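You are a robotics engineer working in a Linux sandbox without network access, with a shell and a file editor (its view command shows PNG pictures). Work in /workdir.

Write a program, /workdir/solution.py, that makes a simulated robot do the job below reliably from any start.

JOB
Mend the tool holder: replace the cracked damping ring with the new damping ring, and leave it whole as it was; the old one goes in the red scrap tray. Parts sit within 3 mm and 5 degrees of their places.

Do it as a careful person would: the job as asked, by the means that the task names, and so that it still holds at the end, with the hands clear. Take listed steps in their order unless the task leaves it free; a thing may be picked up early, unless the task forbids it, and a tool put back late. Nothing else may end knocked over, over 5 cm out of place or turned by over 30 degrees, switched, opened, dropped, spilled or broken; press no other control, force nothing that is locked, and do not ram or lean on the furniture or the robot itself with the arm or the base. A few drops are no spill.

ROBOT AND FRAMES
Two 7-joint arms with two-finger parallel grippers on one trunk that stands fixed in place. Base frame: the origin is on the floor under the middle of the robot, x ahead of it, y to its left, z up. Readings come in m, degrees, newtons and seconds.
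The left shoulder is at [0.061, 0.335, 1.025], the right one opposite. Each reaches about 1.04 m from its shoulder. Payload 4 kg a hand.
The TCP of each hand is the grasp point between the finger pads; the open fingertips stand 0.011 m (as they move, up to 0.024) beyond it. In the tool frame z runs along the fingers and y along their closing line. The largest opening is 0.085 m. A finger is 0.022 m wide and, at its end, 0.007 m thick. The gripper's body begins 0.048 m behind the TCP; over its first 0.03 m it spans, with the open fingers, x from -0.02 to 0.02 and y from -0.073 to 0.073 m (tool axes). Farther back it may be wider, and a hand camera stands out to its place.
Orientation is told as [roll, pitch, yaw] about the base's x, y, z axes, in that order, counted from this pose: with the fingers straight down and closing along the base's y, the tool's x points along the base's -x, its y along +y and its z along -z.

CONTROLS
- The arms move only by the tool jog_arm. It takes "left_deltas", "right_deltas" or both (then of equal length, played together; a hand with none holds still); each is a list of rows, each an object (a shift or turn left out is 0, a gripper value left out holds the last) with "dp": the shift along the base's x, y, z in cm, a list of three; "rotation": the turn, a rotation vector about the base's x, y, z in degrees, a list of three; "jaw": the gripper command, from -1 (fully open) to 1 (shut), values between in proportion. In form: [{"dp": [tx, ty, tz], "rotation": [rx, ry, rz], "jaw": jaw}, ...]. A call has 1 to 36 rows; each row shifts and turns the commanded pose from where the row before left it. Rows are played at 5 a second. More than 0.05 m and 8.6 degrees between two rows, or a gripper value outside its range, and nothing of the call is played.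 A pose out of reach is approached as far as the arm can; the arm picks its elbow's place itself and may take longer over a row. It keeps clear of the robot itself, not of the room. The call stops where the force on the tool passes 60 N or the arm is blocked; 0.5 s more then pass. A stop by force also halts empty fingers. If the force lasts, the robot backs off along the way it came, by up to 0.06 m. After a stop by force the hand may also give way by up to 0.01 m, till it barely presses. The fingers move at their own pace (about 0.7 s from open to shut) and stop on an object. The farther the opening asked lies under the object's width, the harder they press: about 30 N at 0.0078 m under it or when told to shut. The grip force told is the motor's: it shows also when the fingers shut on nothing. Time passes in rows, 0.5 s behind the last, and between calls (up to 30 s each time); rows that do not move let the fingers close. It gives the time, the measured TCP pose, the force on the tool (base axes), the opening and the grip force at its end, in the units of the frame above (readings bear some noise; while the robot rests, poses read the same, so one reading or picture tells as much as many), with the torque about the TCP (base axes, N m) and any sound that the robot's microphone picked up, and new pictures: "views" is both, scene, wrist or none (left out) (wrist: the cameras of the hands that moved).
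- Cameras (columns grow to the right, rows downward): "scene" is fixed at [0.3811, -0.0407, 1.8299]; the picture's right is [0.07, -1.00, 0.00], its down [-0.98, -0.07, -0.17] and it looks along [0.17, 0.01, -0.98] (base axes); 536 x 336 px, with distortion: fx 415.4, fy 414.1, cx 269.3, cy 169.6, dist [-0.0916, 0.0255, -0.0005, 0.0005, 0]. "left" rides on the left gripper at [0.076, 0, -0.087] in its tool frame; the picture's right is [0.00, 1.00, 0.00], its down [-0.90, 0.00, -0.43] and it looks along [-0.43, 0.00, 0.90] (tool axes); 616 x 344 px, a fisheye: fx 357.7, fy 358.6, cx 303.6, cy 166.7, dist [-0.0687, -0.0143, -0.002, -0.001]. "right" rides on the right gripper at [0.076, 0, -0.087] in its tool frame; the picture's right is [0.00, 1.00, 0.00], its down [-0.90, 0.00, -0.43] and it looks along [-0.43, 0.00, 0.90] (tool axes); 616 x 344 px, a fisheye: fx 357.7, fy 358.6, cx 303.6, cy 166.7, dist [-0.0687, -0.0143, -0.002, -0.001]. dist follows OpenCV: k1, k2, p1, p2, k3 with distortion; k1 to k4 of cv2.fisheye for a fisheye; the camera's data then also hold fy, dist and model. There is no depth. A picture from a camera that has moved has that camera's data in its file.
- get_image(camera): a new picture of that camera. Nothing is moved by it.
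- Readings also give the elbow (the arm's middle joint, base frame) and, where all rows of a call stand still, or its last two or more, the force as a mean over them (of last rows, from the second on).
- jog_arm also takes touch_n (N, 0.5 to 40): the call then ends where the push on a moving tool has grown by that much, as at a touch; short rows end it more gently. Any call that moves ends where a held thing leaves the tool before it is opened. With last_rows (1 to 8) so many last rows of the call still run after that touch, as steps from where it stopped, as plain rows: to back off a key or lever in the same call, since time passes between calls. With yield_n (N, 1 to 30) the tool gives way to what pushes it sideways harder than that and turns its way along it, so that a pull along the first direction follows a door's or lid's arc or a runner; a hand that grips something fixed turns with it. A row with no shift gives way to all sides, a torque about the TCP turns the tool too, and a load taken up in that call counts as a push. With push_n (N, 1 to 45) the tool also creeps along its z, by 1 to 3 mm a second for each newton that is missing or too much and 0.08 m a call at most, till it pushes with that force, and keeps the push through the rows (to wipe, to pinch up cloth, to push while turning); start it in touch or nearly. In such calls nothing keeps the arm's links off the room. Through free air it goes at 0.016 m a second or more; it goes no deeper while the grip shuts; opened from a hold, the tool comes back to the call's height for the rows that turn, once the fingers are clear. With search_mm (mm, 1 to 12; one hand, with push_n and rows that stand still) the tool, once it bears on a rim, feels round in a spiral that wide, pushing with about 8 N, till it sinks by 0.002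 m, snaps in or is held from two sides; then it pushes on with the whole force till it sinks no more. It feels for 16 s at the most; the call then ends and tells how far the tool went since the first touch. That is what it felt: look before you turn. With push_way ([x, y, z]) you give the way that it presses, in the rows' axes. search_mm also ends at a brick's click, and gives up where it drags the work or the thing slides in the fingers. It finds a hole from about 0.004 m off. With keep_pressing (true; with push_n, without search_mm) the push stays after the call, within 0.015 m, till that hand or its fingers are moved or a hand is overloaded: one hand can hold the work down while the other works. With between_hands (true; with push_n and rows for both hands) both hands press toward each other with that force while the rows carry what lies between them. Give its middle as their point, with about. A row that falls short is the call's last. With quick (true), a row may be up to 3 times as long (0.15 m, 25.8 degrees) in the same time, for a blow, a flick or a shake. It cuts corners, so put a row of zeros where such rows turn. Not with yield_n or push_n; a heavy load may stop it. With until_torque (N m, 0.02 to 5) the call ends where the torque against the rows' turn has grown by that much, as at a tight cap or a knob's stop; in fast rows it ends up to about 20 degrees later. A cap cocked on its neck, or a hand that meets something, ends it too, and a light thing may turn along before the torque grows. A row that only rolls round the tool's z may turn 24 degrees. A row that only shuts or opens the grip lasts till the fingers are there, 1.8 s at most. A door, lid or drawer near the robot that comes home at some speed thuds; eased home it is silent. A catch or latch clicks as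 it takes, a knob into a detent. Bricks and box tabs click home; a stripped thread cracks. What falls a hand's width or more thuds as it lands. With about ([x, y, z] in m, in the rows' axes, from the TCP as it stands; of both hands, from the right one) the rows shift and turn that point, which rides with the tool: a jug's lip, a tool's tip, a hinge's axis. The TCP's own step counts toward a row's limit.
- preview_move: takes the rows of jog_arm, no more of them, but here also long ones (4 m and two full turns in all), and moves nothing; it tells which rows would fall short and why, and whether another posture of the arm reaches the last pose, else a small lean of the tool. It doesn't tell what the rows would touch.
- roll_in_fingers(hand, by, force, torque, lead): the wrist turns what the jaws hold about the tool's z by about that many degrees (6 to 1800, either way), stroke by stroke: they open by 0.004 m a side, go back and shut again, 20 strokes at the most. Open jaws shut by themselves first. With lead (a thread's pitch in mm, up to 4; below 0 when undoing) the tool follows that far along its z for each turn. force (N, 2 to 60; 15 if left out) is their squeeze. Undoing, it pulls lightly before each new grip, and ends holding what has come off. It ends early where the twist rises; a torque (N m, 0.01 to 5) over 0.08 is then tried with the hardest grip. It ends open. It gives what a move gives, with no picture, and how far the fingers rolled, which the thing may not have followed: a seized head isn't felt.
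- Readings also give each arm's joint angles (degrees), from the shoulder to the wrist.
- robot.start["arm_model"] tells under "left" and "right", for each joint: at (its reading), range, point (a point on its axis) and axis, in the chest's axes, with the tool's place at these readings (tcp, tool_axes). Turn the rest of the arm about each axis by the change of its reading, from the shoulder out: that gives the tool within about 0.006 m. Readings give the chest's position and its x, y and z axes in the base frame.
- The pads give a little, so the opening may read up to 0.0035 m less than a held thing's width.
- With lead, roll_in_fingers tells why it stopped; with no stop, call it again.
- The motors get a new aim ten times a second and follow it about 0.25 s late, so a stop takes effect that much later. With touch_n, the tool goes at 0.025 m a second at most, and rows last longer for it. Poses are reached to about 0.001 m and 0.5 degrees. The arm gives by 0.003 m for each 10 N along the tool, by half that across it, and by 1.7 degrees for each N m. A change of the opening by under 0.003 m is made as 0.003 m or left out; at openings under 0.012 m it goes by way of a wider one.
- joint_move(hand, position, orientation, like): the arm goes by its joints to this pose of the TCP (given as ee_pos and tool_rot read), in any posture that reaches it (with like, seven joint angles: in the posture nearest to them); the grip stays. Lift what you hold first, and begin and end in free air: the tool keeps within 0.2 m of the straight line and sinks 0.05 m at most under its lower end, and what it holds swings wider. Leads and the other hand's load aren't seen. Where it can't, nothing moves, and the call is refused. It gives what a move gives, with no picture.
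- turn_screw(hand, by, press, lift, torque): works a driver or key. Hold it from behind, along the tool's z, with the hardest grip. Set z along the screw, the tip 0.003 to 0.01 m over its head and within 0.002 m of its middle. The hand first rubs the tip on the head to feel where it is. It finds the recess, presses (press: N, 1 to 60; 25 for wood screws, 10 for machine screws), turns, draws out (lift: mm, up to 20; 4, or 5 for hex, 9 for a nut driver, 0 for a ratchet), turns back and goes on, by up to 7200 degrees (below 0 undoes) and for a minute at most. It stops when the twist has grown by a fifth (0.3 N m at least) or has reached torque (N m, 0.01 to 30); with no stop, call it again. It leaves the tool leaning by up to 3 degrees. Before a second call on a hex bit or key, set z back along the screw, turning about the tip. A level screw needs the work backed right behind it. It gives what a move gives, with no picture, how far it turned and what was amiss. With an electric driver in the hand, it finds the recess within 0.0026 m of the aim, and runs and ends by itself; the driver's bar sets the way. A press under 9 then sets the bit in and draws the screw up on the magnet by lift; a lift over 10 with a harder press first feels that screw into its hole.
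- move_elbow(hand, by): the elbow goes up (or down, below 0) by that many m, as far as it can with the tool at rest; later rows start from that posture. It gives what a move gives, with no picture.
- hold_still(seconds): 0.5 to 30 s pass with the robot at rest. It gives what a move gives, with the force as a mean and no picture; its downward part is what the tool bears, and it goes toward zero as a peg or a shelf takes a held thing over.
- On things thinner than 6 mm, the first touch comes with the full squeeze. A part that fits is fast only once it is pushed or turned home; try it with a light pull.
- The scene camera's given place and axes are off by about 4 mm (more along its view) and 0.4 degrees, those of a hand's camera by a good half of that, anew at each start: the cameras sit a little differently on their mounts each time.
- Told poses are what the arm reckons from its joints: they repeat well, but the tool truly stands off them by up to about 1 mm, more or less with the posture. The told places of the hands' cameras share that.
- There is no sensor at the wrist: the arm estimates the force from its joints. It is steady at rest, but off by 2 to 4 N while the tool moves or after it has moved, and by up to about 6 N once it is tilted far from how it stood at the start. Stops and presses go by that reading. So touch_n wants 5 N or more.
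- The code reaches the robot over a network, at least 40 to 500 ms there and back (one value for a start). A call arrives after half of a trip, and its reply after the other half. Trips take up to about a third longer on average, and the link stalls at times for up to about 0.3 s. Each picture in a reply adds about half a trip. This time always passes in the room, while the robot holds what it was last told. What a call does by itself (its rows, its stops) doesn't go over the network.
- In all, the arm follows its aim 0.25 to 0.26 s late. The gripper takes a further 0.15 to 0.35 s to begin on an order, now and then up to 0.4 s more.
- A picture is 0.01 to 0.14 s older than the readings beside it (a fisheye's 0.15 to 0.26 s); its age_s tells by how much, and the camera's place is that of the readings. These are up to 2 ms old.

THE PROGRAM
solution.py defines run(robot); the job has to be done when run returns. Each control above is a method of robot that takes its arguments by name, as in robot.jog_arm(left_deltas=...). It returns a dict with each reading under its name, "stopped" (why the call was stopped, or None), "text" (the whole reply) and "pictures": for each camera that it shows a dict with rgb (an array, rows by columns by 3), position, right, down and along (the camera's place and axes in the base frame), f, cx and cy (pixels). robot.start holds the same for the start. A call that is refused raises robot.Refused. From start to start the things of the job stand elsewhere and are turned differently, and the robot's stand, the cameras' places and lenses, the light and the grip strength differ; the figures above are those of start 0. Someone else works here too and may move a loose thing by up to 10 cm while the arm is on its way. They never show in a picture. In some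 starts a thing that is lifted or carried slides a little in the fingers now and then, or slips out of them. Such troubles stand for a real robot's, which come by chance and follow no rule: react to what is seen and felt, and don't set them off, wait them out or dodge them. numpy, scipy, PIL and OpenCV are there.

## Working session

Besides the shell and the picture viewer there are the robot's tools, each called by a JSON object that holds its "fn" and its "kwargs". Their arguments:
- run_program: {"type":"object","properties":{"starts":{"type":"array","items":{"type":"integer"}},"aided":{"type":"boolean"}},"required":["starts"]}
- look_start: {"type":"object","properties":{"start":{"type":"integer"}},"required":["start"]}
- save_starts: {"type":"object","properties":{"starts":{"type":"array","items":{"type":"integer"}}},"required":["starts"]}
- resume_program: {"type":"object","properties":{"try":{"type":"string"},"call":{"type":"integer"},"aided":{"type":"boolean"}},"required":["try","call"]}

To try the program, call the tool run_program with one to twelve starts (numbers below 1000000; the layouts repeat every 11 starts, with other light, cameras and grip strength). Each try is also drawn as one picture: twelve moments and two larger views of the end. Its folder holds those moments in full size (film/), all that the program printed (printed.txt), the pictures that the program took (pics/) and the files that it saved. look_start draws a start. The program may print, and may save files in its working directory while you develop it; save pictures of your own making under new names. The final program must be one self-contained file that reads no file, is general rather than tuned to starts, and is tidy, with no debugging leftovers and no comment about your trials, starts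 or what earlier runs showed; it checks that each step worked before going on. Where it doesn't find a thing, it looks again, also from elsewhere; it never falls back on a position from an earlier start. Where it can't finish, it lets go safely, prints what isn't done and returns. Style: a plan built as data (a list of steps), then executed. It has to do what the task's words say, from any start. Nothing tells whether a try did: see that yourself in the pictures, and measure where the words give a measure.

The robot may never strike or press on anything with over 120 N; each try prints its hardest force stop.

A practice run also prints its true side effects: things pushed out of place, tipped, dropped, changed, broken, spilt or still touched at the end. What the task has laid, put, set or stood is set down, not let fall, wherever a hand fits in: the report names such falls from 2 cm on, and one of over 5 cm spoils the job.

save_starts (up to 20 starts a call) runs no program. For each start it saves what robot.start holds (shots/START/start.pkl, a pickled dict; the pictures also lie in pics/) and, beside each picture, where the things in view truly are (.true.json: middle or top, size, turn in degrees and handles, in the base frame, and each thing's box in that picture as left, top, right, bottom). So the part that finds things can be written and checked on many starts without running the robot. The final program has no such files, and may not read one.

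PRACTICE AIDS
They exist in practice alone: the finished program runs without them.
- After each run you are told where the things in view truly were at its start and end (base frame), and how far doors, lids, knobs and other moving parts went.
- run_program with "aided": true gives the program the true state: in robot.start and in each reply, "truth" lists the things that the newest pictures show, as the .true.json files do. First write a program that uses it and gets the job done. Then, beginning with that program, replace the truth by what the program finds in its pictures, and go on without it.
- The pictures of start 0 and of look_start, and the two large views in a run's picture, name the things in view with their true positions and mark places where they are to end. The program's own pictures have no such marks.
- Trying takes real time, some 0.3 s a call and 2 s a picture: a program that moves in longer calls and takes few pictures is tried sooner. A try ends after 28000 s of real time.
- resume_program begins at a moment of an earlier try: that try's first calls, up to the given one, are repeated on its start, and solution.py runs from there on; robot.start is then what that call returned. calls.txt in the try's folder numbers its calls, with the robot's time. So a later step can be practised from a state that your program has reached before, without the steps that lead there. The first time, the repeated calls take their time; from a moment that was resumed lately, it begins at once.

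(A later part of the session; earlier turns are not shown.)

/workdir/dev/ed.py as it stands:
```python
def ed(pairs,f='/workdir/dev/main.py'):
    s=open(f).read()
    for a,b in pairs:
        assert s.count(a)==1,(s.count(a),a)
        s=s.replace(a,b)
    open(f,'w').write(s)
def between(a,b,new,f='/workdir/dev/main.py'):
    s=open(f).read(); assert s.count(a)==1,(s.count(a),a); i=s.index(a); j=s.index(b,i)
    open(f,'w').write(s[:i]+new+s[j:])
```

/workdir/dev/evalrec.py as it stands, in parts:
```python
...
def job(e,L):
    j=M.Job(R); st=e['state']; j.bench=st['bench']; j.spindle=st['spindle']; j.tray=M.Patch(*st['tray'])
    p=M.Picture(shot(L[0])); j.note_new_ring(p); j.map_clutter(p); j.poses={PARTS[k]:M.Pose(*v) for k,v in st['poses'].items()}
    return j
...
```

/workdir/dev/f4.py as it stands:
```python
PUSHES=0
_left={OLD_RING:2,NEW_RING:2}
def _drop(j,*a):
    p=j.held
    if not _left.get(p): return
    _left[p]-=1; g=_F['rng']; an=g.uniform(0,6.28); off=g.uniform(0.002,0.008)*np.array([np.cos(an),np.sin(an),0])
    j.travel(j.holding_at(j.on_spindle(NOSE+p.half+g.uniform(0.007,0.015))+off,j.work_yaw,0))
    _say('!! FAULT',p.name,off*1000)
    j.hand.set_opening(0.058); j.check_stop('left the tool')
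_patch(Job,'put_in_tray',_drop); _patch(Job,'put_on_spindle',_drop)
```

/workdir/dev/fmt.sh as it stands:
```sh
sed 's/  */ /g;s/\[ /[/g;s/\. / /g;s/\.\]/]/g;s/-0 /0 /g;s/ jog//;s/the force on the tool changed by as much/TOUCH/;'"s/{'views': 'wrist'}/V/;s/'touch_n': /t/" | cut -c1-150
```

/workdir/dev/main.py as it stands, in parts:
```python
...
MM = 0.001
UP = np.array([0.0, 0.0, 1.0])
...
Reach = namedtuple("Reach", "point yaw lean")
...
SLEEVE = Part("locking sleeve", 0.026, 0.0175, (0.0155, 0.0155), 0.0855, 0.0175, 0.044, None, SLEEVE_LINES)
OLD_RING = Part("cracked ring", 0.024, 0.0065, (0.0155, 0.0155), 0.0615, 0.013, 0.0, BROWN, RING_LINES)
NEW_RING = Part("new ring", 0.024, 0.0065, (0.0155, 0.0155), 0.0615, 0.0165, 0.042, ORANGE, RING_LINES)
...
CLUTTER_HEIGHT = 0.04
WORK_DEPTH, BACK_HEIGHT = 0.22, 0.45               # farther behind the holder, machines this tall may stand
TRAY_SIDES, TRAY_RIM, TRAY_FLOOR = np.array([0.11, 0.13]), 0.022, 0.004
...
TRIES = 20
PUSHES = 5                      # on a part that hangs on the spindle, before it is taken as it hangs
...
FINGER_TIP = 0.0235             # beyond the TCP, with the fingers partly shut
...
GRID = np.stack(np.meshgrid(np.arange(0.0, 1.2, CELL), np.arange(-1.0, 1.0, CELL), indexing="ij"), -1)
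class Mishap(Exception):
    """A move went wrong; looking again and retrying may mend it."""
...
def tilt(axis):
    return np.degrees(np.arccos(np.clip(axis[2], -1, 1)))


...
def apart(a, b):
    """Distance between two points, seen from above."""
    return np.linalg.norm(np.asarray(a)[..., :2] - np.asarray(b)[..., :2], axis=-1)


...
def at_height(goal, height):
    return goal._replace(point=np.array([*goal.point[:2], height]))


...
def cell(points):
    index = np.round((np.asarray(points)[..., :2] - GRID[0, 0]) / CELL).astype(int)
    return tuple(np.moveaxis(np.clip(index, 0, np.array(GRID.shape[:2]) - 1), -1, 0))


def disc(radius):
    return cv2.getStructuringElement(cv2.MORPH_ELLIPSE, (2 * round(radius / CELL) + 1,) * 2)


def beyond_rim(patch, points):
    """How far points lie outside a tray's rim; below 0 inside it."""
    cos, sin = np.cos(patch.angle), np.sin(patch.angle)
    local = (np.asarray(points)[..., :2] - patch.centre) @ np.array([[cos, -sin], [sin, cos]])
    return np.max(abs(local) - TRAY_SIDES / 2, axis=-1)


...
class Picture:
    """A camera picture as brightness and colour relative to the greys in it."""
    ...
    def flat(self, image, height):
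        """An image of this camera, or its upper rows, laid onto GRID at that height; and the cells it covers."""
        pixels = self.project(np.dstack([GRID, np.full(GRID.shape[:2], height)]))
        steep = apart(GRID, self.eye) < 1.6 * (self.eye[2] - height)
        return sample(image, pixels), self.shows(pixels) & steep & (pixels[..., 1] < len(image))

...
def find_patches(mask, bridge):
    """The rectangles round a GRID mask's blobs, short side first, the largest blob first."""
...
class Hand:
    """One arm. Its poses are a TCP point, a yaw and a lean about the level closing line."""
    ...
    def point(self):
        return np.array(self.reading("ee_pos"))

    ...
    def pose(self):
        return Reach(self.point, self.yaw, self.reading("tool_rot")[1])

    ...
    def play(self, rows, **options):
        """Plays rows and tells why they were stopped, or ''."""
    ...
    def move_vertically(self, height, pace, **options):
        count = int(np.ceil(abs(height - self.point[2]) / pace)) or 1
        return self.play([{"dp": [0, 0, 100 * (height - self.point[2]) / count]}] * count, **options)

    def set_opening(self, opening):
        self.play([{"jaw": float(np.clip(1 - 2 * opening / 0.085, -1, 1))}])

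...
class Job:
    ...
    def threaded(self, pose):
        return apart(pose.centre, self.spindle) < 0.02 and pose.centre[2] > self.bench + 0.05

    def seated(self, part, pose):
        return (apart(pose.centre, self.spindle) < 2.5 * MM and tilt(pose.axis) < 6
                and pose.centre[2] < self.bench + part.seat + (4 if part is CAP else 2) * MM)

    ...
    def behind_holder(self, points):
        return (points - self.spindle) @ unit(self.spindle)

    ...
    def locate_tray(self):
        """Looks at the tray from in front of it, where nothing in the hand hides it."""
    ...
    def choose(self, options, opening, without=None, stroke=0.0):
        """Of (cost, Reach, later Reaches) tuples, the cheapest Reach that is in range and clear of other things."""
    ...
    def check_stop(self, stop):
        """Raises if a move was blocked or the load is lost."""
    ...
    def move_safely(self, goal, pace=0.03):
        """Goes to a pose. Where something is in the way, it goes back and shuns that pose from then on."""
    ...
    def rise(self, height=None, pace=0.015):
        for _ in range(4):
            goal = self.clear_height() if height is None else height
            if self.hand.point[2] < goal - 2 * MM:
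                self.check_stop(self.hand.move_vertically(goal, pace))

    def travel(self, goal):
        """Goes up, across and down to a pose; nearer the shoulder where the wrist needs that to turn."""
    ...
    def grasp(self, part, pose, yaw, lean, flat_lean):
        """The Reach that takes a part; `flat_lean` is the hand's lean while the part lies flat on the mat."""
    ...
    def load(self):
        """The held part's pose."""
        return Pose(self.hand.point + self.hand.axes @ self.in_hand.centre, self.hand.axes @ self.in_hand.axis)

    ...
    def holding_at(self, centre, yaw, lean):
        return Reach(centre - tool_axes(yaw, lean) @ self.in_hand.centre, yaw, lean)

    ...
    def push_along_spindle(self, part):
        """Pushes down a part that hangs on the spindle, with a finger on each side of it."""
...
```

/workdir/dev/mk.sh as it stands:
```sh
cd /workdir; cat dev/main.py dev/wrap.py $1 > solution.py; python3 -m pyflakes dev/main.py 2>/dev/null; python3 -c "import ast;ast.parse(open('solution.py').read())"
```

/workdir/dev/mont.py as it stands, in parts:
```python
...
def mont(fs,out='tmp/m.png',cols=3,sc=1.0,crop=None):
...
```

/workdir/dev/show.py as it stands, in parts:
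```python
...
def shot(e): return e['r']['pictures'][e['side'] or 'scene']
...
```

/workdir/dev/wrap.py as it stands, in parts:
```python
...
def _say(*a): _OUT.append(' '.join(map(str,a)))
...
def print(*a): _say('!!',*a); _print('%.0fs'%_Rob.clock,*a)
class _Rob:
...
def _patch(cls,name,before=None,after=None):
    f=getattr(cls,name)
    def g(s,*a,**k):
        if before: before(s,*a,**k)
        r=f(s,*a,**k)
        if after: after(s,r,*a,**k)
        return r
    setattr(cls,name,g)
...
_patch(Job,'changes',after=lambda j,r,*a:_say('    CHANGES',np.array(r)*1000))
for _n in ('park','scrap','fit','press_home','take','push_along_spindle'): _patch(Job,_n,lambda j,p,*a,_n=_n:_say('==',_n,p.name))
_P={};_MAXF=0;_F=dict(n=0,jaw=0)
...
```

```bash
cd /workdir && for r in 020_start1 021_start5 028_start2 040_start2014 040_start2022 053_start2035 052_start2018; do echo "### $r"; sh dev/fmt.sh < runs/$r/log.txt | grep -B7 "slipped out" | grep -E "left the tool|^ T |slipped|FAULT" | cut -c1-120; done 2>/dev/null | head -70
```

```text
### 020_start1
!! the new ring slipped out; trying again
### 021_start5
 T cracked damping ring [0.62, -0.06, 0.925] yaw -90.0 tilt 1
 72 138.6 [620.7 -58.9 993.4] [0 0 -153] F [0 -1 1] w 32.5 gf 1.4 the held thing left the tool; the comman 
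 T cracked damping ring [0.62, -0.06, 0.912] yaw -89.0 tilt 0
!! the cracked ring slipped out; trying again
### 028_start2
 T locking sleeve [0.43, -0.446, 1.009] yaw -135.0 tilt 0
 51 120.2 [474.9 -562.3 1020.5] [0 0 164] F [0 1 -1] w 40.6 gf 0.1 the held thing left the tool; the comman thud 
 T locking sleeve [0.462, -0.528, 0.868] yaw -140.0 tilt 0
!! the locking sleeve slipped out; trying again
 T cracked damping ring [0.431, -0.446, 0.923] yaw -135.0 tilt 1
 68 169.4 [431.8 -445.7 1012.2] [0 0 163] F [0 0 -1] w 37.1 gf 0.2 the held thing left the tool; the comman 
 T cracked damping ring [0.432, -0.444, 0.957] yaw -145.0 tilt 8
 T cracked damping ring [0.431, -0.446, 0.912] yaw -142.0 tilt 0
!! the cracked ring slipped out; trying again
 T cracked damping ring [0.431, -0.446, 0.922] yaw -142.0 tilt 1
 T cracked damping ring [0.43, -0.452, 0.973] yaw -148.0 tilt 39
 90 219.5 [432 -446.4 1014.4] [0 0 164] F [-1 0 -2] w 37.1 gf 0.1 the held thing left the tool; the comman thud 
 T cracked damping ring [0.407, -0.497, 0.862] yaw 102.0 tilt 165
!! the cracked ring slipped out; trying again
### 040_start2014
 T locking sleeve [0.52, -0.011, 0.947] yaw -90.0 tilt 0
 49 118.8 [518.8 -10.9 1016.8] [0 0 -145] F [0 0 2] w 43.6 gf 0.0 the held thing left the tool; the comman 
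 T locking sleeve [0.52, -0.011, 0.936] yaw -90.0 tilt 0
!! the locking sleeve slipped out; trying again
 T locking sleeve [0.676, -0.174, 1.005] yaw -90.0 tilt 0
146 342.1 [518.9 -10.4 1026.8] [0 0 -145] F [1 -1 1] w 43.6 gf 0.1 the held thing left the tool; the comman 
 T locking sleeve [0.548, -0.107, 0.867] yaw 121.0 tilt 180
!! the locking sleeve slipped out; trying again
### 040_start2022
 T new damping ring [0.61, -0.006, 0.868] yaw -88.0 tilt 0
 91 194.2 [609.8 -5.4 1012.3] [0 0 111] F [1 0 -0] w 42.4 gf 0.0 the held thing left the tool; the comman thud 
 T new damping ring [0.613, -0.005, 0.857] yaw -82.0 tilt 0
!! the new ring slipped out; trying again
 T new damping ring [0.612, -0.006, 0.868] yaw -81.0 tilt 0
109 241.7 [612 -5.6 1012.1] [0 0 111] F [0 -1 -1] w 48.9 gf 1.3 the held thing left the tool; the comman thud 
 T new damping ring [0.593, -0.047, 0.86] yaw 30.0 tilt 170
 T new damping ring [0.592, -0.049, 0.856] yaw 31.0 tilt 180
!! the new ring slipped out; trying again
### 053_start2035
 T locking sleeve [0.62, -0.059, 1.006] yaw -90.0 tilt 0
!! FAULT locking sleeve 2 5
 55 132.1 [636.3 -175.4 1034.5] [0 0 -155] F [0 0 1] w 44.0 gf 0.0 the held thing left the tool 
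 T locking sleeve [0.635, -0.175, 0.868] yaw -91.0 tilt 0
!! the locking sleeve slipped out; trying again
 T new damping ring [0.7, -0.164, 0.868] yaw 135.0 tilt 0
!! FAULT new ring 4 9
112 280.7 [699.2 -163.5 997.8] [0 0 -154] F [0 0 1] w 42.2 gf 0.1 the held thing left the tool 
 T new damping ring [0.699, -0.164, 0.857] yaw 132.0 tilt 0
!! the new ring slipped out; trying again
### 052_start2018
 T locking sleeve [0.611, -0.183, 1.016] yaw -136.0 tilt 62
 T locking sleeve [0.611, -0.185, 0.929] yaw -137.0 tilt 62
 T locking sleeve [0.599, -0.179, 0.876] yaw -123.0 tilt 90
!! the locking sleeve slipped out; trying again
176 391.6 [555 -216 886.7] [0 0 -154] F [1 0 -1] w 42.4 gf 0.0 the held thing left the tool; the comman 
!! the new ring slipped out; trying again
```

```bash
cd /workdir && for r in 045_start5506 031_start2; do python3 - $r <<'E'
import sys,glob,json,numpy as np
r='runs/'+sys.argv[1]
for f in sorted(glob.glob(r+'/pics/*.json')):
    j=json.load(open(f))
    if 'scene' not in f: print(f.split('/')[-1][:3],np.round(np.array(j['position'])*1000).astype(int).tolist(),end=' ')
print()
E
done; ls runs/045_start5506
```

```text
000 [323, 228, 1263] 000 [293, -70, 1216] 010 [730, 112, 1149] 014 [694, 211, 1092] 018 [644, 67, 1092] 022 [740, 114, 1092] 037 [742, 115, 1096] 047 [741, 114, 1103] 051 [746, 362, 1102] 065 [747, 362, 1096] 068 [742, 114, 1096] 081 [740, 112, 1114] 085 [660, 363, 1110] 095 [661, 363, 1096] 099 [741, 115, 1096] 117 [742, 113, 1096] 123 [740, 110, 1096] 128 [692, 206, 1096] 142 [742, 110, 1095] 148 [742, 111, 1095] 153 [693, 207, 1096] 166 [742, 112, 1096] 171 [742, 112, 1096] 177 [647, 64, 1096] 187 [742, 112, 1096] 191 [741, 114, 1096] 194 [694, 210, 1096] 205 [652, 252, 1100] 215 [681, 249, 1095] 218 [648, 261, 1095] 222 [714, 22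, 1108] 227 [672, -28, 1021] 235 [670, -26, 1106] 238 [732, 117, 1108] 242 [731, 118, 1098] 251 [742, 116, 1096] 254 [742, 113, 1096] 257 [695, 210, 1095] 267 [742, 114, 1096] 270 [660, 361, 1095] 276 [660, 360, 1023] 283 [660, 362, 1110] 287 [742, 114, 1113] 289 [742, 113, 1099] 297 [742, 114, 1096] 300 [746, 360, 1097] 306 [746, 360, 1014] 313 [745, 362, 1102] 316 [740, 114, 1102] 318 [741, 114, 1089] 333 [744, 115, 1096] 347 [742, 114, 1097] 350 [681, 248, 1096] 353 [649, 258, 1096] 
100 [500, -460, 1096] 101 [406, -512, 1096] 102 [510, -463, 1096] 102 [510, -462, 1096] 103 [460, -368, 1096] 104 [510, -463, 1097] 104 [510, -462, 1096] 105 [416, -514, 1096] 106 [511, -463, 1095] 106 [510, -463, 1096] 107 [461, -368, 1096] 108 [511, -462, 1096] 109 [549, -354, 1096] 109 [537, -460, 1096] 110 [511, -323, 1021] 111 [560, -421, 1096] 111 [548, -345, 1096] 111 [541, -452, 1096] 112 [512, -318, 1021] 113 [512, -317, 1112] 113 [512, -317, 1112] 113 [422, -574, 1048] 113 [503, -469, 1100] 114 [372, -561, 1096] 115 [375, -563, 1011] 115 [374, -563, 1100] 116 [504, -469, 1101] 116 [505, -468, 1086] 117 [504, -468, 1096] 118 [504, -469, 1100] 118 [505, -468, 1097] 119 [506, -472, 1096] 119 [506, -474, 1096] 119 [412, -525, 1097] 119 [505, -469, 1097] 120 [506, -473, 1097] 121 [506, -475, 1097] 121 [456, -380, 1097] 122 [501, -477, 1096] 123 [506, -475, 1096] 123 [508, -476, 1096] 124 [414, -526, 1096] 125 [507, -477, 1096] 125 [508, -477, 1096] 126 [456, -384, 1097] 126 [297, -485, 1096] 127 [506, -478, 1096] 127 [506, -478, 1096] 128 [456, -384, 1096] 129 [507, -478, 1096] 129 [404, -499, 1096] 130 [297, -486, 1096] 130 [396, -526, 1096] 131 [332, -506, 1096] 131 [437, -524, 1096] 132 [598, -258, 1097] 133 [-70, -552, 1096] 134 [504, -469, 1097] 135 [303, -499, 1096] 135 [406, -529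, 1096] 136 [340, -514, 1096] 136 [446, -531, 1096] 137 [511, -488, 1096] 138 [303, -493, 1096] 138 [408, -515, 1096] 139 [510, -486, 1096] 140 [465, -559, 1096] 140 [516, -465, 1096] 141 [484, -557, 1032] 142 [484, -556, 1115] 142 [484, -556, 1115] 142 [627, -598, 1116] 142 [501, -479, 1097] 143 [622, -598, 1095] 144 [641, -604, 1006] 144 [642, -605, 1095] 144 [642, -605, 1095] 145 [392, -566, 1093] 146 [372, -560, 1096] 146 [415, -575, 948] 147 [416, -576, 1035] 147 [416, -576, 1035] 147 [530, -571, 1144] 148 [624, -597, 1095] 148 [392, -598, 1096] 149 [625, -599, 1012] 150 [625, -599, 1099] 150 [504, -469, 1100] 150 [504, -469, 1086] 151 [504, -468, 1096] 152 [505, -470, 1100] 153 [506, -469, 1098] 153 [503, -468, 1096] 153 [503, -468, 1096] 153 [452, -376, 1096] 154 [504, -468, 1100] 154 [485, -543, 1097] 155 [504, -469, 1097] 155 [503, -474, 1096] 156 [505, -476, 1096] 156 [452, -382, 1096] 157 [503, -476, 1097] 158 [296, -483, 1096] 158 [401, -497, 1096] 159 [504, -476, 1096] 160 [297, -484, 1096] 160 [402, -499, 1097] 160 [418, -519, 1040] 161 [503, -477, 1096] 162 [297, -485, 1096] 162 [402, -498, 1096] 163 [502, -479, 1097] 164 [298, -485, 1096] 164 [405, -498, 1096] 166 [502, -478, 1096] 166 [396, -625, 1097] 167 [484, -566, 1096] 167 [468, -509, 1022] 168 [469, -509, 1110] 168 [469, -509, 1110] 168 [552, -564, 1139] 169 [623, -586, 1095] 169 [418, -518, 1128] 170 [622, -586, 1011] 170 [622, -586, 1100] 170 [418, -518, 1128] 171 [505, -469, 1101] 171 [505, -469, 1088] 172 [504, -468, 1096] 173 [505, -468, 1100] 173 [571, -529, 1129] 174 [505, -469, 1097] 174 [503, -471, 1100] 175 [504, -468, 1097] 175 [508, -464, 1096] 176 [508, -466, 1096] 176 [457, -371, 1096] 177 [509, -466, 1096] 178 [509, -465, 1097] 178 [458, -372, 1097] 179 [509, -465, 1096] 180 [510, -465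, 1096] 180 [417, -517, 1096] 181 [510, -465, 1096] 182 [510, -465, 1097] 182 [416, -517, 1096] 183 [510, -466, 1096] 183 [636, -547, 1096] 184 [511, -465, 1096] 184 [460, -372, 1097] 186 [511, -465, 1096] 186 [512, -465, 1096] 187 [461, -371, 1096] 188 [511, -466, 1096] 188 [511, -466, 1097] 188 [637, -548, 1012] 189 [462, -372, 1096] 190 [514, -466, 1096] 190 [515, -468, 1096] 191 [465, -373, 1096] 192 [515, -467, 1097] 192 [367, -344, 1097] 193 [468, -378, 1096] 194 [523, -465, 1096] 195 [602, -392, 1096] 195 [553, -486, 1097] 196 [584, -472, 1016] 196 [584, -472, 1107] 196 [584, -472, 1107] 197 [420, -545, 1073] 197 [637, -548, 1100] 198 [385, -535, 1096] 198 [387, -534, 1012] 199 [386, -536, 1099] 199 [505, -469, 1100] 200 [505, -469, 1087] 200 [504, -468, 1095] 201 [504, -470, 1102] 201 [503, -470, 1101] 202 [505, -469, 1097] 202 [504, -474, 1097] 202 [504, -475, 1096] 203 [454, -381, 1095] 203 [504, -468, 1087] 204 [505, -474, 1096] 204 [505, -476, 1096] 205 [411, -526, 1096] 206 [504, -475, 1096] 206 [504, -476, 1096] 207 [453, -382, 1096] 208 [505, -476, 1096] 209 [505, -477, 1096] 209 [412, -529, 1096] 210 [504, -477, 1096] 211 [295, -492, 1096] 211 [400, -515, 1096] 212 [507, -485, 1096] 212 [505, -468, 1095] 213 [288, -477, 1096] 213 [390, -510, 1096] 215 [505, -484, 1097] 215 [289, -478, 1096] 216 [391, -512, 1095] 217 [506, -485, 1096] 217 [288, -477, 1096] 218 [388, -511, 1096] 219 [505, -485, 1096] 219 [286, -474, 1096] 220 [388, -509, 1097] 221 [505, -485, 1096] 221 [296, -482, 1096] 221 [505, -471, 1100] 222 [398, -512, 1096] 223 [595, -295, 1096] 223 [595, -246, 1098] 224 [-70, -550, 1097] 226 [504, -470, 1096] 226 [302, -497, 1097] 227 [407, -516, 1097] 227 [414, -374, 1096] 227 [504, -468, 1097] 228 [426, -600, 1096] 228 [505, -527, 1096] 229 [505, -487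, 1097] 230 [379, -620, 1096] 230 [473, -570, 1097] 230 [502, -472, 1096] 231 [356, -616, 1021] 231 [356, -615, 1113] 232 [356, -615, 1113] 232 [422, -575, 1047] 233 [372, -561, 1096] 233 [371, -560, 1011] 233 [503, -472, 1096] 234 [370, -562, 1100] 234 [505, -469, 1101] 235 [505, -469, 1088] 236 [504, -468, 1096] 237 [505, -467, 1100] 237 [504, -468, 1098] 237 [505, -472, 1096] 237 [409, -524, 1096] 238 [505, -472, 1096] 238 [454, -378, 1096] 239 [505, -472, 1096] 240 [504, -471, 1097] 240 [411, -523, 1096] 241 [504, -472, 1096] 242 [504, -468, 1096] 242 [454, -374, 1096] 243 [506, -469, 1101] 243 [506, -470, 1097] 244 [501, -474, 1096] 244 [502, -475, 1097] 244 [408, -525, 1096] 245 [503, -474, 1096] 246 [292, -472, 1096] 246 [397, -495, 1097] 248 [501, -476, 1096] 248 [296, -480, 1096] 249 [402, -497, 1096] 249 [502, -472, 1096] 250 [501, -477, 1096] 251 [596, -272, 1097] 252 [-70, -551, 1096] 253 [504, -470, 1097] 253 [414, -373, 1096] 254 [405, -590, 1096] 254 [493, -530, 1096] 254 [503, -474, 1096] 255 [498, -486, 1096] 256 [297, -480, 1096] 256 [398, -512, 1096] 257 [498, -484, 1096] 258 [362, -607, 1096] 258 [462, -568, 1096] 259 [381, -617, 1019] 259 [452, -381, 1097] 260 [382, -617, 1110] 260 [382, -617, 1110] 260 [429, -549, 1058] 261 [386, -535, 1096] 262 [386, -538, 1011] 263 [387, -536, 1096] 263 [249, -556, 1096] 263 [352, -582, 1096] 264 [385, -539, 1011] 265 [386, -539, 1100] 265 [505, -469, 1100] 265 [505, -469, 1087] 266 [505, -468, 1096] 267 [504, -469, 1100] 268 [505, -469, 1098] 269 [504, -470, 1102] 269 [505, -469, 1097] 269 [504, -466, 1096] 270 [506, -469, 1096] 270 [410, -520, 1096] 271 [505, -467, 1096] 272 [503, -468, 1100] 272 [503, -468, 1098] 272 [468, -564, 1095] 272 [502, -474, 1096] 273 [370, -615, 1097] 273 [467, -571, 1096] 274 [370, -621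, 1021] 274 [370, -621, 1110] 274 [370, -621, 1110] 275 [420, -562, 1048] 276 [373, -547, 1097] 276 [375, -550, 1011] 277 [374, -550, 1100] 277 [504, -468, 1102] 277 [299, -486, 1096] 278 [504, -468, 1088] 278 [504, -468, 1095] 279 [506, -468, 1099] 280 [506, -468, 1098] 280 [276, -589, 1096] 280 [138, -606, 1096] 281 [241, -635, 1096] 281 [276, -592, 1011] 282 [277, -590, 1100] 282 [504, -470, 1100] 282 [504, -469, 1086] 282 [404, -498, 1097] 283 [505, -468, 1095] 284 [503, -470, 1100] 285 [504, -467, 1098] 285 [504, -468, 1097] 285 [504, -468, 1096] 286 [453, -375, 1095] 287 [503, -468, 1096] 287 [503, -471, 1100] 288 [503, -468, 1097] 288 [502, -472, 1096] 289 [503, -474, 1096] 289 [451, -377, 1096] 290 [502, -472, 1096] 290 [502, -474, 1097] 291 [409, -526, 1096] 292 [503, -474, 1097] 293 [294, -477, 1096] 293 [399, -494, 1097] 294 [501, -476, 1096] 294 [503, -479, 1096] 295 [290, -473, 1096] 295 [389, -510, 1096] 296 [502, -480, 1096] 297 [498, -565, 1097] 297 [528, -463, 1096] 298 [472, -570, 1036] 298 [531, -522, 1096] 299 [496, -567, 1096] 299 [527, -464, 1096] 299 [473, -580, 1030] 300 [532, -521, 1095] 300 [496, -566, 1097] 300 [527, -464, 1095] 300 [286, -510, 1096] 301 [474, -578, 1030] 301 [532, -522, 1096] 302 [498, -566, 1096] 302 [528, -464, 1096] 302 [471, -570, 1036] 303 [533, -520, 1096] 303 [497, -567, 1096] 303 [527, -463, 1096] 304 [472, -579, 1031] 304 [533, -520, 1096] 305 [497, -566, 1096] 305 [527, -463, 1096] 305 [474, -579, 1030] 305 [385, -550, 1097] 306 [533, -521, 1096] 306 [497, -566, 1096] 306 [527, -464, 1097] 307 [472, -571, 1037] 307 [532, -521, 1096] 308 [497, -567, 1096] 308 [527, -464, 1096] 308 [473, -580, 1030] 309 [532, -521, 1096] 309 [498, -566, 1096] 309 [528, -462, 1096] 310 [471, -568, 1038] 310 [533, -521, 1096] 310 [288, -517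, 1012] 311 [497, -567, 1096] 311 [527, -464, 1096] 311 [473, -578, 1031] 312 [532, -521, 1095] 312 [497, -567, 1096] 312 [527, -464, 1096] 313 [473, -580, 1030] 313 [533, -520, 1096] 314 [498, -566, 1097] 314 [527, -463, 1096] 314 [470, -569, 1037] 320 [287, -517, 1099] 323 [505, -468, 1099] 325 [505, -470, 1087] 334 [505, -469, 1096] 343 [503, -467, 1100] 348 [504, -469, 1097] 352 [505, -469, 1096] 355 [505, -470, 1097] 358 [455, -376, 1096] 368 [506, -469, 1095] 377 [506, -468, 1099] 382 [506, -468, 1097] 385 [506, -466, 1096] 389 [505, -466, 1096] 392 [454, -372, 1096] 403 [505, -465, 1096] 409 [506, -467, 1096] 414 [412, -518, 1096] 425 [504, -467, 1096] 431 [506, -469, 1096] 436 [453, -374, 1096] 445 [505, -468, 1096] 455 [502, -470, 1102] 460 [503, -469, 1097] 463 [504, -470, 1097] 466 [503, -473, 1096] 469 [452, -379, 1096] 482 [504, -473, 1096] 487 [506, -477, 1097] 492 [455, -383, 1097] 504 [505, -477, 1097] 509 [506, -478, 1096] 514 [413, -530, 1096] 526 [505, -477, 1096] 531 [507, -478, 1095] 536 [413, -529, 1096] 548 [506, -478, 1096] 553 [507, -480, 1096] 558 [454, -386, 1096] 569 [506, -480, 1096] 575 [313, -589, 1097] 580 [421, -580, 1097] 585 [453, -484, 999] 593 [453, -482, 1089] 594 [453, -482, 1089] 597 [516, -565, 1147] 607 [624, -597, 1095] 612 [624, -597, 1011] 620 [622, -597, 1100] 623 [504, -469, 1101] 626 [504, -468, 1087] 635 [505, -469, 1096] 644 [504, -471, 1102] 649 [505, -466, 1097] 658 [505, -466, 1100] 663 [506, -469, 1098] 666 [505, -472, 1096] 669 [505, -474, 1096] 673 [411, -524, 1096] 685 [505, -474, 1097] 690 [503, -475, 1096] 695 [411, -527, 1096] 706 [504, -477, 1096] 712 [503, -477, 1096] 717 [409, -528, 1096] 728 [503, -477, 1096] 733 [502, -478, 1097] 738 [451, -383, 1096] 750 [503, -477, 1096] 755 [292, -480, 1096] 760 [394, -511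, 1097] 771 [504, -480, 1096] 776 [287, -478, 1097] 781 [389, -511, 1096] 793 [503, -486, 1096] 798 [297, -485, 1096] 803 [402, -498, 1096] 812 [596, -270, 1096] 823 [-70, -551, 1097] 834 [504, -469, 1096] 839 [300, -490, 1096] 844 [401, -526, 1096] 856 [502, -484, 1097] 861 [380, -608, 1096] 866 [476, -560, 1096] 871 [364, -607, 1019] 879 [365, -608, 1109] 880 [365, -608, 1109] 883 [429, -550, 1060] 892 [386, -536, 1095] 897 [386, -538, 1011] 906 [386, -537, 1100] 909 [505, -468, 1101] 913 [505, -468, 1087] 921 [505, -469, 1096] 930 [506, -469, 1099] 935 [506, -468, 1097] 938 [505, -466, 1096] 941 [505, -466, 1096] 944 [455, -370, 1095] 957 [505, -466, 1096] 962 [506, -465, 1097] 967 [412, -516, 1096] 978 [506, -465, 1096] 983 [507, -462, 1096] 988 [413, -514, 1096] 999 [507, -463, 1097] 
calls.txt
film
film.png
pics
printed.txt
solution.py
```

```bash
cd /workdir && cat > dev/f6.py <<'E'
# practice only: lose each part once just as it is about to be put in its final place
_done=set()
_mv=Hand.move_vertically
def _move_vertically(h,height,pace,**o):
    j=_J[0]
    if j.held and pace==0.003 and j.held not in _done:
        _done.add(j.held); _say('!! FAULT drop down the spindle',j.held.name)
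        _mv(h,h.point[2]-0.006,0.003); h.set_opening(2*j.held.radius+0.006); h.play([{}]*5); h.set_opening(j.held.grip); return 'the held thing left the tool'
    return _mv(h,height,pace,**o)
Hand.move_vertically=_move_vertically
_sd=Job.set_down
def _set_down(j,goal):
    if j.held is OLD_RING and OLD_RING not in _done:
        _done.add(OLD_RING); g=_F['rng']; c,s=np.cos(j.tray.angle),np.sin(j.tray.angle)
        off=np.array([[c,-s],[s,c]])@(g.choice([-1,1],2)*(TRAY_SIDES/2-0.031)*g.uniform(0.7,1,2))
        j.travel(Reach(np.array([*(j.tray.centre+off),j.bench+0.10]),j.work_yaw,0)); _say('!! FAULT drop in tray',off*1000)
        j.hand.set_opening(0.056); j.check_stop('left the tool')
    _sd(j,goal)
Job.set_down=_set_down
E
sh dev/mk.sh dev/f6.py
```

```text
(no output)
```

{"fn": "run_program", "kwargs": {"starts": [2041], "aided": true}}

```text
start 2041: the program ran to its end; ended at 561 s after 298 calls; force stops 0; side effects: none; picture: runs/054_start2041/film.png
truly, at the start (base frame, m): new damping ring middle [0.658, 0.04, 0.857], turned 140.0 degrees; locking sleeve middle [0.67, 0.14, 0.936], turned -90.0 degrees; dust cap middle [0.67, 0.14, 0.964], turned -90.0 degrees; cracked damping ring middle [0.67, 0.14, 0.912], turned -90.0 degrees; scrap tray top [0.61, 0.275, 0.854], turned -90.0 degrees; face gear middle [0.705, -0.11, 0.857], turned -90.0 degrees; scorched armature middle [0.62, -0.3, 0.871], turned -90.0 degrees; grease brush middle [0.545, -0.32, 0.858], turned -90.0 degrees; red scrap tray middle [0.61, 0.275, 0.861], turned -90.0 degrees; new armature middle [0.695, -0.3, 0.871], turned -90.0 degrees
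truly, at the end (base frame, m): new damping ring middle [0.67, 0.14, 0.912], turned -173.0 degrees; locking sleeve middle [0.67, 0.14, 0.936], turned -103.0 degrees; dust cap middle [0.67, 0.14, 0.964], turned -91.0 degrees; cracked damping ring middle [0.578, 0.296, 0.861], turned -103.0 degrees; scrap tray top [0.61, 0.275, 0.854], turned -90.0 degrees; red scrap tray middle [0.61, 0.275, 0.861], turned -90.0 degrees
truly, parts that move: ball bearing started in its seat slides from 0 (shut) to 6 (open) mm: 0 at the start, 0 to 0 on the way, 0 at the end; press ram slides from 0 (shut) to 32 (open) mm: 0 at the start, 0 to 0 on the way, 0 at the end; crank gear in the case turns from 0 (shut) to 360 (open) degrees: -0 at the start, -0 to -0 on the way, -0 at the end; hammer armature turns from 0 (shut) to 360 (open) degrees: -0 at the start, -0 to -0 on the way, -0 at the end; fuse test key slides from 0 (shut) to 2 (open) mm: -0 at the start, -0 to -0 on the way, -0 at the end
125s   the locking sleeve slipped out; trying again
210s   the cracked ring slipped out; trying again
267s   the cracked ring slipped out; trying again
558s The holder is mended and the cracked ring is in the scrap tray.
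```

```bash
cd /workdir && sh dev/fmt.sh < runs/054_start2041/log.txt | grep -B4 -A9 -E "FAULT drop" | cut -c1-110 | head -64;  sh dev/fmt.sh < runs/054_start2041/log.txt | grep -B4 "cracked ring slipped" | cut -c1-110
```

```text
109 261.1 [575.4 295.2 1010.5] [0 0 162] F [0 0 1] w 29.6 gf 23.1 
 T cracked damping ring [0.577, 0.296, 0.995] yaw -95.0 tilt 0
110 262.9 [576.8 295.1 947.7] [0 0 162] F [1 -1 2] w 29.6 gf 24.2 
 T cracked damping ring [0.578, 0.296, 0.932] yaw -95.0 tilt 0
!! FAULT drop in tray [-31.2 22.7]
111 264.6 [576.9 295.1 947.3] [0 0 162] F [1 -1 1] w 56.8 gf 0.1 
 T cracked damping ring [0.578, 0.296, 0.861] yaw -103.0 tilt 0
112 266.2 [576.9 295.1 947.2] [0 0 162] F [1 -1 1] w 56.8 gf 0.0 
113 267.4 [576.9 295.1 947.2] [0 0 162] F [1 -1 1] w 64.7 gf 0.1 
!! the cracked ring slipped out; trying again
114 269.0 [576.4 294.8 1000.6] [0 0 162] F [0 1 1] w 64.7 gf 0.0 
115 270.7 [577.1 295.5 1005 ] [0 0 162] F [1 1 2] w 64.7 gf 0.0 
116 271.9 [577.1 295.5 1004.9] [0 0 162] F [1 1 2] w 64.7 gf 0.1 V 
 SEARCH cracked ring 1 4.55@575,294,859/1 4.55@575,294,859/1 4.54@575,294,859/1 4.53@575,294,860/1
--
 HELD new ring [3.75, 3.74] [-1.4 0 21.4] lean 0 [668.5 139.3 980.9] tilt 1 dir -42 ERR [-2.5 0.3 -4.1] ttilt 
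141 333.7 [669.8 138.2 996.2] [0 0 162] F [1 0 0] w 42.8 gf 3.0 
 T new damping ring [0.671, 0.139, 0.979] yaw -174.0 tilt 0
142 334.9 [669.7 138.4 997.4] [0 0 162] F [1 0 -0] w 42.8 gf 2.6 
!! FAULT drop down the spindle new ring
143 336.4 [669.9 138.1 991.3] [0 0 162] F [0 -1 0] w 42.8 gf 2.5 
 T new damping ring [0.671, 0.138, 0.974] yaw -175.0 tilt 0
144 337.8 [669.7 138 991.2] [0 0 162] F [0 0 -0] w 53.6 gf 0.1 
 T new damping ring [0.67, 0.139, 0.955] yaw -174.0 tilt 13
145 339.6 [669.7 138 991.1] [0 0 162] F [0 0 -0] w 53.6 gf 0.1 
146 341.0 [669.7 137.9 991.1] [0 0 162] F [0 0 -0] w 41.6 gf 0.0 
147 342.5 [669.7 138 991.1] [0 0 162] F [0 0 -0] w 64.7 gf 0.2 
148 343.7 [669.8 138.2 1010.3] [0 0 162] F [1 0 -1] w 64.7 gf 0.0 
149 345.4 [668.3 137.8 1009.5] [0 0 162] F [0 0 0] w 64.7 gf 0.0 
--
188 430.8 [667.5 139.3 1009.4] [0 0 162] F [0 0 -0] w 50.8 gf 16.0 
 T locking sleeve [0.669, 0.139, 0.987] yaw -97.0 tilt 0
189 432.1 [668.2 138 1010 ] [0 0 162] F [0 0 -0] w 50.8 gf 15.7 
 T locking sleeve [0.67, 0.138, 0.988] yaw -97.0 tilt 1
!! FAULT drop down the spindle locking sleeve
190 433.5 [668.8 138.5 1003.4] [0 0 162] F [-1 0 -0] w 50.8 gf 15.3 
 T locking sleeve [0.67, 0.139, 0.981] yaw -97.0 tilt 1
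191 435.2 [668.7 138.3 1003.8] [-1 0 162] F [0 0 0] w 58.8 gf 0.1 
 T locking sleeve [0.67, 0.14, 0.936] yaw -103.0 tilt 0
192 437.0 [668.7 138.3 1003.8] [-1 0 162] F [0 0 0] w 58.8 gf 0.1 
193 438.5 [668.7 138.3 1003.8] [-1 0 162] F [0 0 0] w 44.5 gf 0.0 
194 439.9 [668.7 138.3 1003.7] [-1 0 162] F [0 0 0] w 68.4 gf 0.1 
195 441.2 [668.3 137.9 1031.3] [-1 0 162] F [0 1 0] w 68.4 gf 0.1 
196 442.9 [669.4 138.8 1046.4] [0 0 162] F [0 0 0] w 68.4 gf 0.0 
--
220 502.6 [667.4 138.9 1000.4] [0 0 162] F [0 2 0] w 40.8 gf 16.4 V 
 HELD dust cap [1.88, 1.82] [1.4 0 15.1] lean 0 [668.6 138.5 985.3] tilt 0 dir 129 ERR [-0.4 -0.5 -0.7] ttilt 
221 504.9 [667.4 138.6 994 ] [0 0 162] F [0 1 0] w 40.8 gf 16.3 
 T dust cap [0.669, 0.139, 0.979] yaw -91.0 tilt 1
!! FAULT drop down the spindle dust cap
222 506.3 [668.1 139.6 987.5] [0 0 162] F [2 1 -0] w 40.8 gf 15.6 
 T dust cap [0.669, 0.14, 0.973] yaw -91.0 tilt 1
223 508.2 [667.1 139 987.8] [0 0 162] F [0 0 0] w 48.0 gf 0.2 
 T dust cap [0.67, 0.14, 0.965] yaw -87.0 tilt 0
224 510.1 [667.1 139 987.9] [0 0 162] F [0 0 0] w 48.0 gf 0.0 
225 511.5 [667.2 139.3 988.2] [0 0 162] F [0 1 1] w 40.0 gf 14.0 
226 518.2 [667.1 139.6 986.9] [-1 0 162] F [-1 0 2] w 39.3 gf 12.4 {'push_n': 8, 'search_mm': 5} it sank and b
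 T dust cap [0.67, 0.14, 0.964] yaw -91.0 tilt 1
227 519.6 [667 139.6 986.9] [-1 1 162] F [-2 0 11] w 39.3 gf 12.3 {t12} 
 T cracked damping ring [0.67, 0.141, 0.956] yaw -90.0 tilt 10
 86 208.6 [669 138.5 1001.5] [0 0 162] F [-1 0 -0] w 0.0 gf 22.2 
 T cracked damping ring [0.67, 0.14, 0.912] yaw -90.0 tilt 0
 87 210.4 [669 138.5 1001.6] [0 0 162] F [-1 0 -0] w 64.7 gf 0.0 
!! the cracked ring slipped out; trying again
--
111 264.6 [576.9 295.1 947.3] [0 0 162] F [1 -1 1] w 56.8 gf 0.1 
 T cracked damping ring [0.578, 0.296, 0.861] yaw -103.0 tilt 0
112 266.2 [576.9 295.1 947.2] [0 0 162] F [1 -1 1] w 56.8 gf 0.0 
113 267.4 [576.9 295.1 947.2] [0 0 162] F [1 -1 1] w 64.7 gf 0.1 
!! the cracked ring slipped out; trying again
```

```bash
cd /workdir && cat > dev/ttall.py <<'E'
import sys; sys.path.insert(0,'/workdir/dev')
from evalrec import *
ims=[]
for run in sys.argv[1].split(','):
    L=load(run); e=[e for e in L if e['tag']=='rec'][0]; j=job(e,L)
    p=M.Picture(shot(L[0])); flat,cov=p.flat(shot(L[0])['rgb'],j.bench)
    im=np.clip(255*(flat[...,::-1]/255.)**0.7,0,255).astype(np.uint8)*cov[...,None]
    tall=(j.behind_holder(M.GRID)>0.2)&(cv2.dilate(np.uint8(j.clutter|~j.seen),M.disc(0.03))>0)
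    im[...,2][tall]=255; im[...,1][j.clutter]=200
    i,k=M.cell(j.spindle); im=cv2.copyMakeBorder(im,300,300,300,300,0)[i+300-90:i+300+200,k+300-200:k+300+200][::-1,::-1]
    ims.append(np.ascontiguousarray(im))
mont(ims,cols=3,sc=1)
E
python3 dev/ttall.py 053_start2030,053_start2031,053_start2032,053_start2033,053_start2034,053_start2035,053_start2036,053_start2037,053_start2038
```

```text
(no output)
```

View /workdir/tmp/m.png

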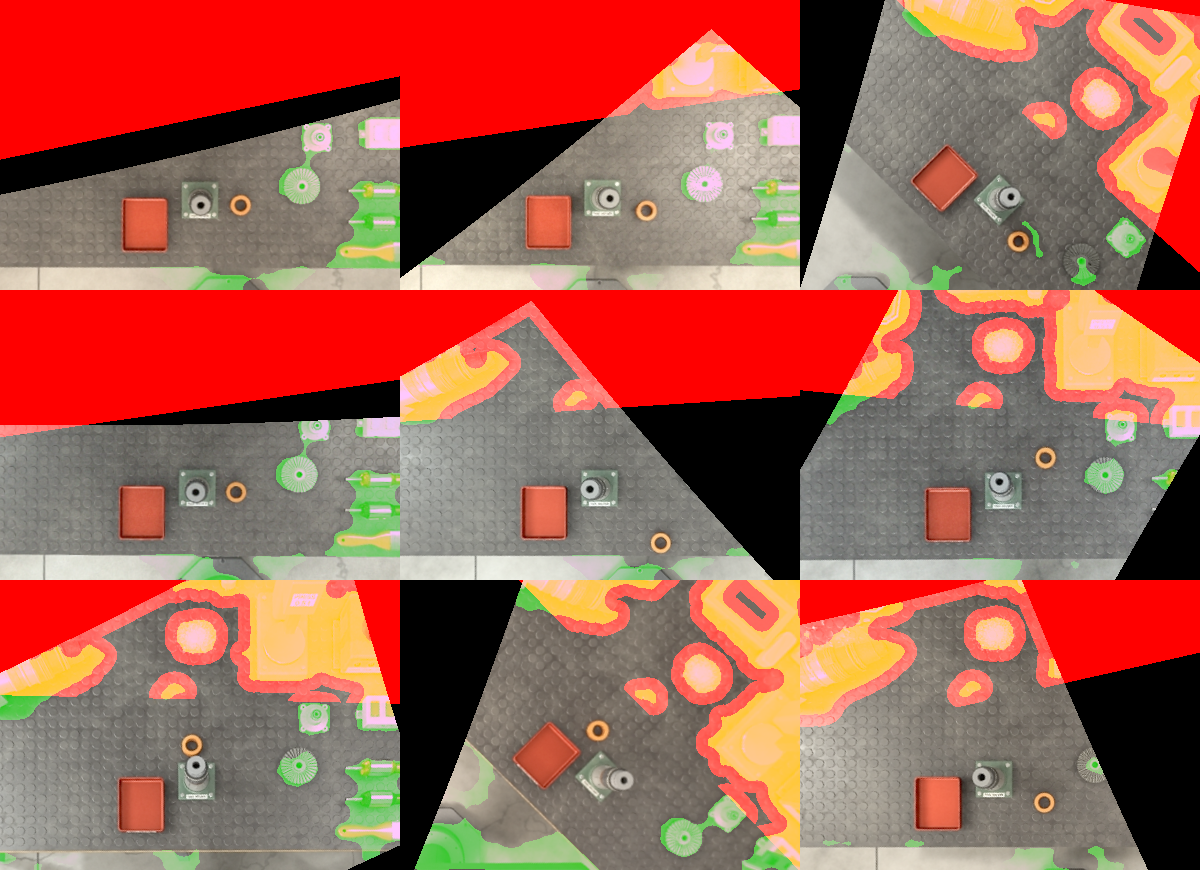

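```bash
cd /workdir && python3 - <<'E'
import sys; sys.path.insert(0,'dev')
from ed import ed
ed([("WORK_DEPTH, BACK_HEIGHT = 0.22, 0.45               # farther behind the holder, machines this tall may stand",
     "WORK_DEPTH, MACHINE_HEIGHT = 0.24, 0.45            # farther behind the holder, things are taken to be this tall"),
("""    def heights(self, without):
""","""    def machines(self, margin):
        \"\"\"The cells of GRID at the back of the bench that aren't known to be bare, widened by a margin.\"\"\"
        back = (self.behind_holder(GRID) > WORK_DEPTH + margin) & (self.clutter | ~self.seen)
        return cv2.dilate(np.uint8(back), disc(margin)) > 0

    def heights(self, without):
"""),
("np.where(self.behind_holder(GRID) > WORK_DEPTH, BACK_HEIGHT, CLUTTER_HEIGHT * self.clutter)","np.where(self.machines(0.02), MACHINE_HEIGHT, CLUTTER_HEIGHT * self.clutter)"),
("""                 and min(apart(patch.centre, other) for other in others) > 0.025]
""","""                 and min(apart(patch.centre, other) for other in others) > 0.025 and not unsafe[cell(patch.centre)]]
"""),
("""        spots = [patch.centre for patch in find_patches(covered""","""        unsafe = self.machines(0.06)
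        spots = [patch.centre for patch in find_patches(covered"""),
("""        self.failed = []  ""","""        self.fallen = set()     # parts that slipped out and haven't been reached for since
        self.failed = []  """),
("""                self.doubtful.add(part)
                raise Mishap(f"the {part.name} slipped out")""","""                self.doubtful.add(part)
                self.fallen.add(part)
                raise Mishap(f"the {part.name} slipped out")"""),
("""        opening = 2 * part.radius + 0.018
        angles = ""","""        self.fallen.discard(part)
        opening = 2 * part.radius + 0.018
        angles = """),
("""    def press_cap(self""","""    def draw_from_rim(self, ring):
        \"\"\"Draws a ring to the tray's middle with the shut fingertips in its bore, to get room for a grasp.\"\"\"
        hand, centre = self.hand, self.poses[ring].centre
        self.rise()
        hand.set_opening(0)
        goal = self.choose([(abs(turn), Reach(centre + (FINGER_TIP - 3 * MM) * UP, self.work_yaw + turn, 0))
                            for turn in range(-180, 180, 15)], 0, ring)
        self.doubtful.add(ring)
        self.travel(at_height(goal, goal.point[2] + 0.018))
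        hand.move_vertically(goal.point[2], 0.003, touch_n=6)
        self.move_safely(goal._replace(point=np.array([*self.tray.centre, hand.point[2]])), 0.008)

    def make_room(self, part, pose):
        \"\"\"Shifts a part that can't well be taken as it lies, and tells whether it did.\"\"\"
        flat = tilt(pose.axis) < 8
        if self.threaded(pose) and not self.seated(part, pose) and (part.tint or part is SLEEVE and flat):
            self.push_along_spindle(part)
        elif part.tint and flat and -0.045 < beyond_rim(self.tray, pose.centre) < -0.02:
            self.draw_from_rim(part)
        else:
            return False
        return True

    def press_cap(self"""),
("""        pushes = 0
        for _ in range(TRIES):""","""        shifts = 0
        for _ in range(TRIES):"""),
("""                    hangs = self.threaded(pose) and not self.seated(part, pose)
                    if hangs and pushes < PUSHES and (part.tint or part is SLEEVE and tilt(pose.axis) < 8):
                        pushes += 1
                        self.push_along_spindle(part)
                        continue
                    pushes = 0
""","""                    shifts += 1
                    if shifts <= SHIFTS and self.make_room(part, pose):
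                        continue
                    shifts = 0
"""),
("PUSHES = 5                      # on a part that hangs on the spindle, before it is taken as it hangs","SHIFTS = 5                      # of a part that lies badly, before it is taken as it lies"),
("""            if self.threaded(pose):
                return False
            self.locate_tray()
            return beyond_rim(self.tray, pose.centre) < -0.02 and tilt(pose.axis) < 12
""","""            if self.threaded(pose):
                return False
            self.locate_tray()
            return beyond_rim(self.tray, pose.centre) < -0.02 and tilt(pose.axis) < 12 and part not in self.fallen
"""),
])
E
sed -i 's/PUSHES/SHIFTS/' dev/f4.py; sed -i "s/'take','push_along_spindle')/'take','push_along_spindle','draw_from_rim')/" dev/wrap.py
cat > dev/f7.py <<'E'
# practice only: drop both rings into the tray near a corner
_left={OLD_RING:2,NEW_RING:1}
def _drop(j,*a):
    p=j.held
    if not _left.get(p): return
    g=_F['rng']; c,s=np.cos(j.tray.angle),np.sin(j.tray.angle)
    for _ in range(20):
        off=np.array([[c,-s],[s,c]])@(g.choice([-1,1],2)*(TRAY_SIDES/2-0.029)*g.uniform(0.6,1,2))
        if p is OLD_RING or apart(j.tray.centre+off,j.poses[OLD_RING].centre)>0.038: break
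    _left[p]-=1
    j.travel(j.choose([(abs(t)*0.1,j.holding_at(np.array([*(j.tray.centre+off),j.bench+0.07]),j.work_yaw+t,0)) for t in range(-90,91,15)],0.058,p)); _say('!! FAULT drop in tray',off*1000)
    j.hand.set_opening(0.056); j.check_stop('left the tool')
_patch(Job,'put_in_tray',_drop); _patch(Job,'put_on_spindle',_drop)
E
awk 'length>120{print FILENAME": "FNR": "length}' dev/main.py; sh dev/mk.sh dev/f7.py
```

```text
(no output)
```

```bash
cd /workdir && python3 - <<'E'
import sys; sys.path.insert(0,'dev')
from ed import ed
ed([("elif part.tint and flat and -0.045","elif part is OLD_RING and flat and -0.045")])
E
sed -i 's/_left={OLD_RING:2,NEW_RING:1}/_left={OLD_RING:2}/' dev/f7.py; sh dev/mk.sh dev/f7.py
```

```text
(no output)
```

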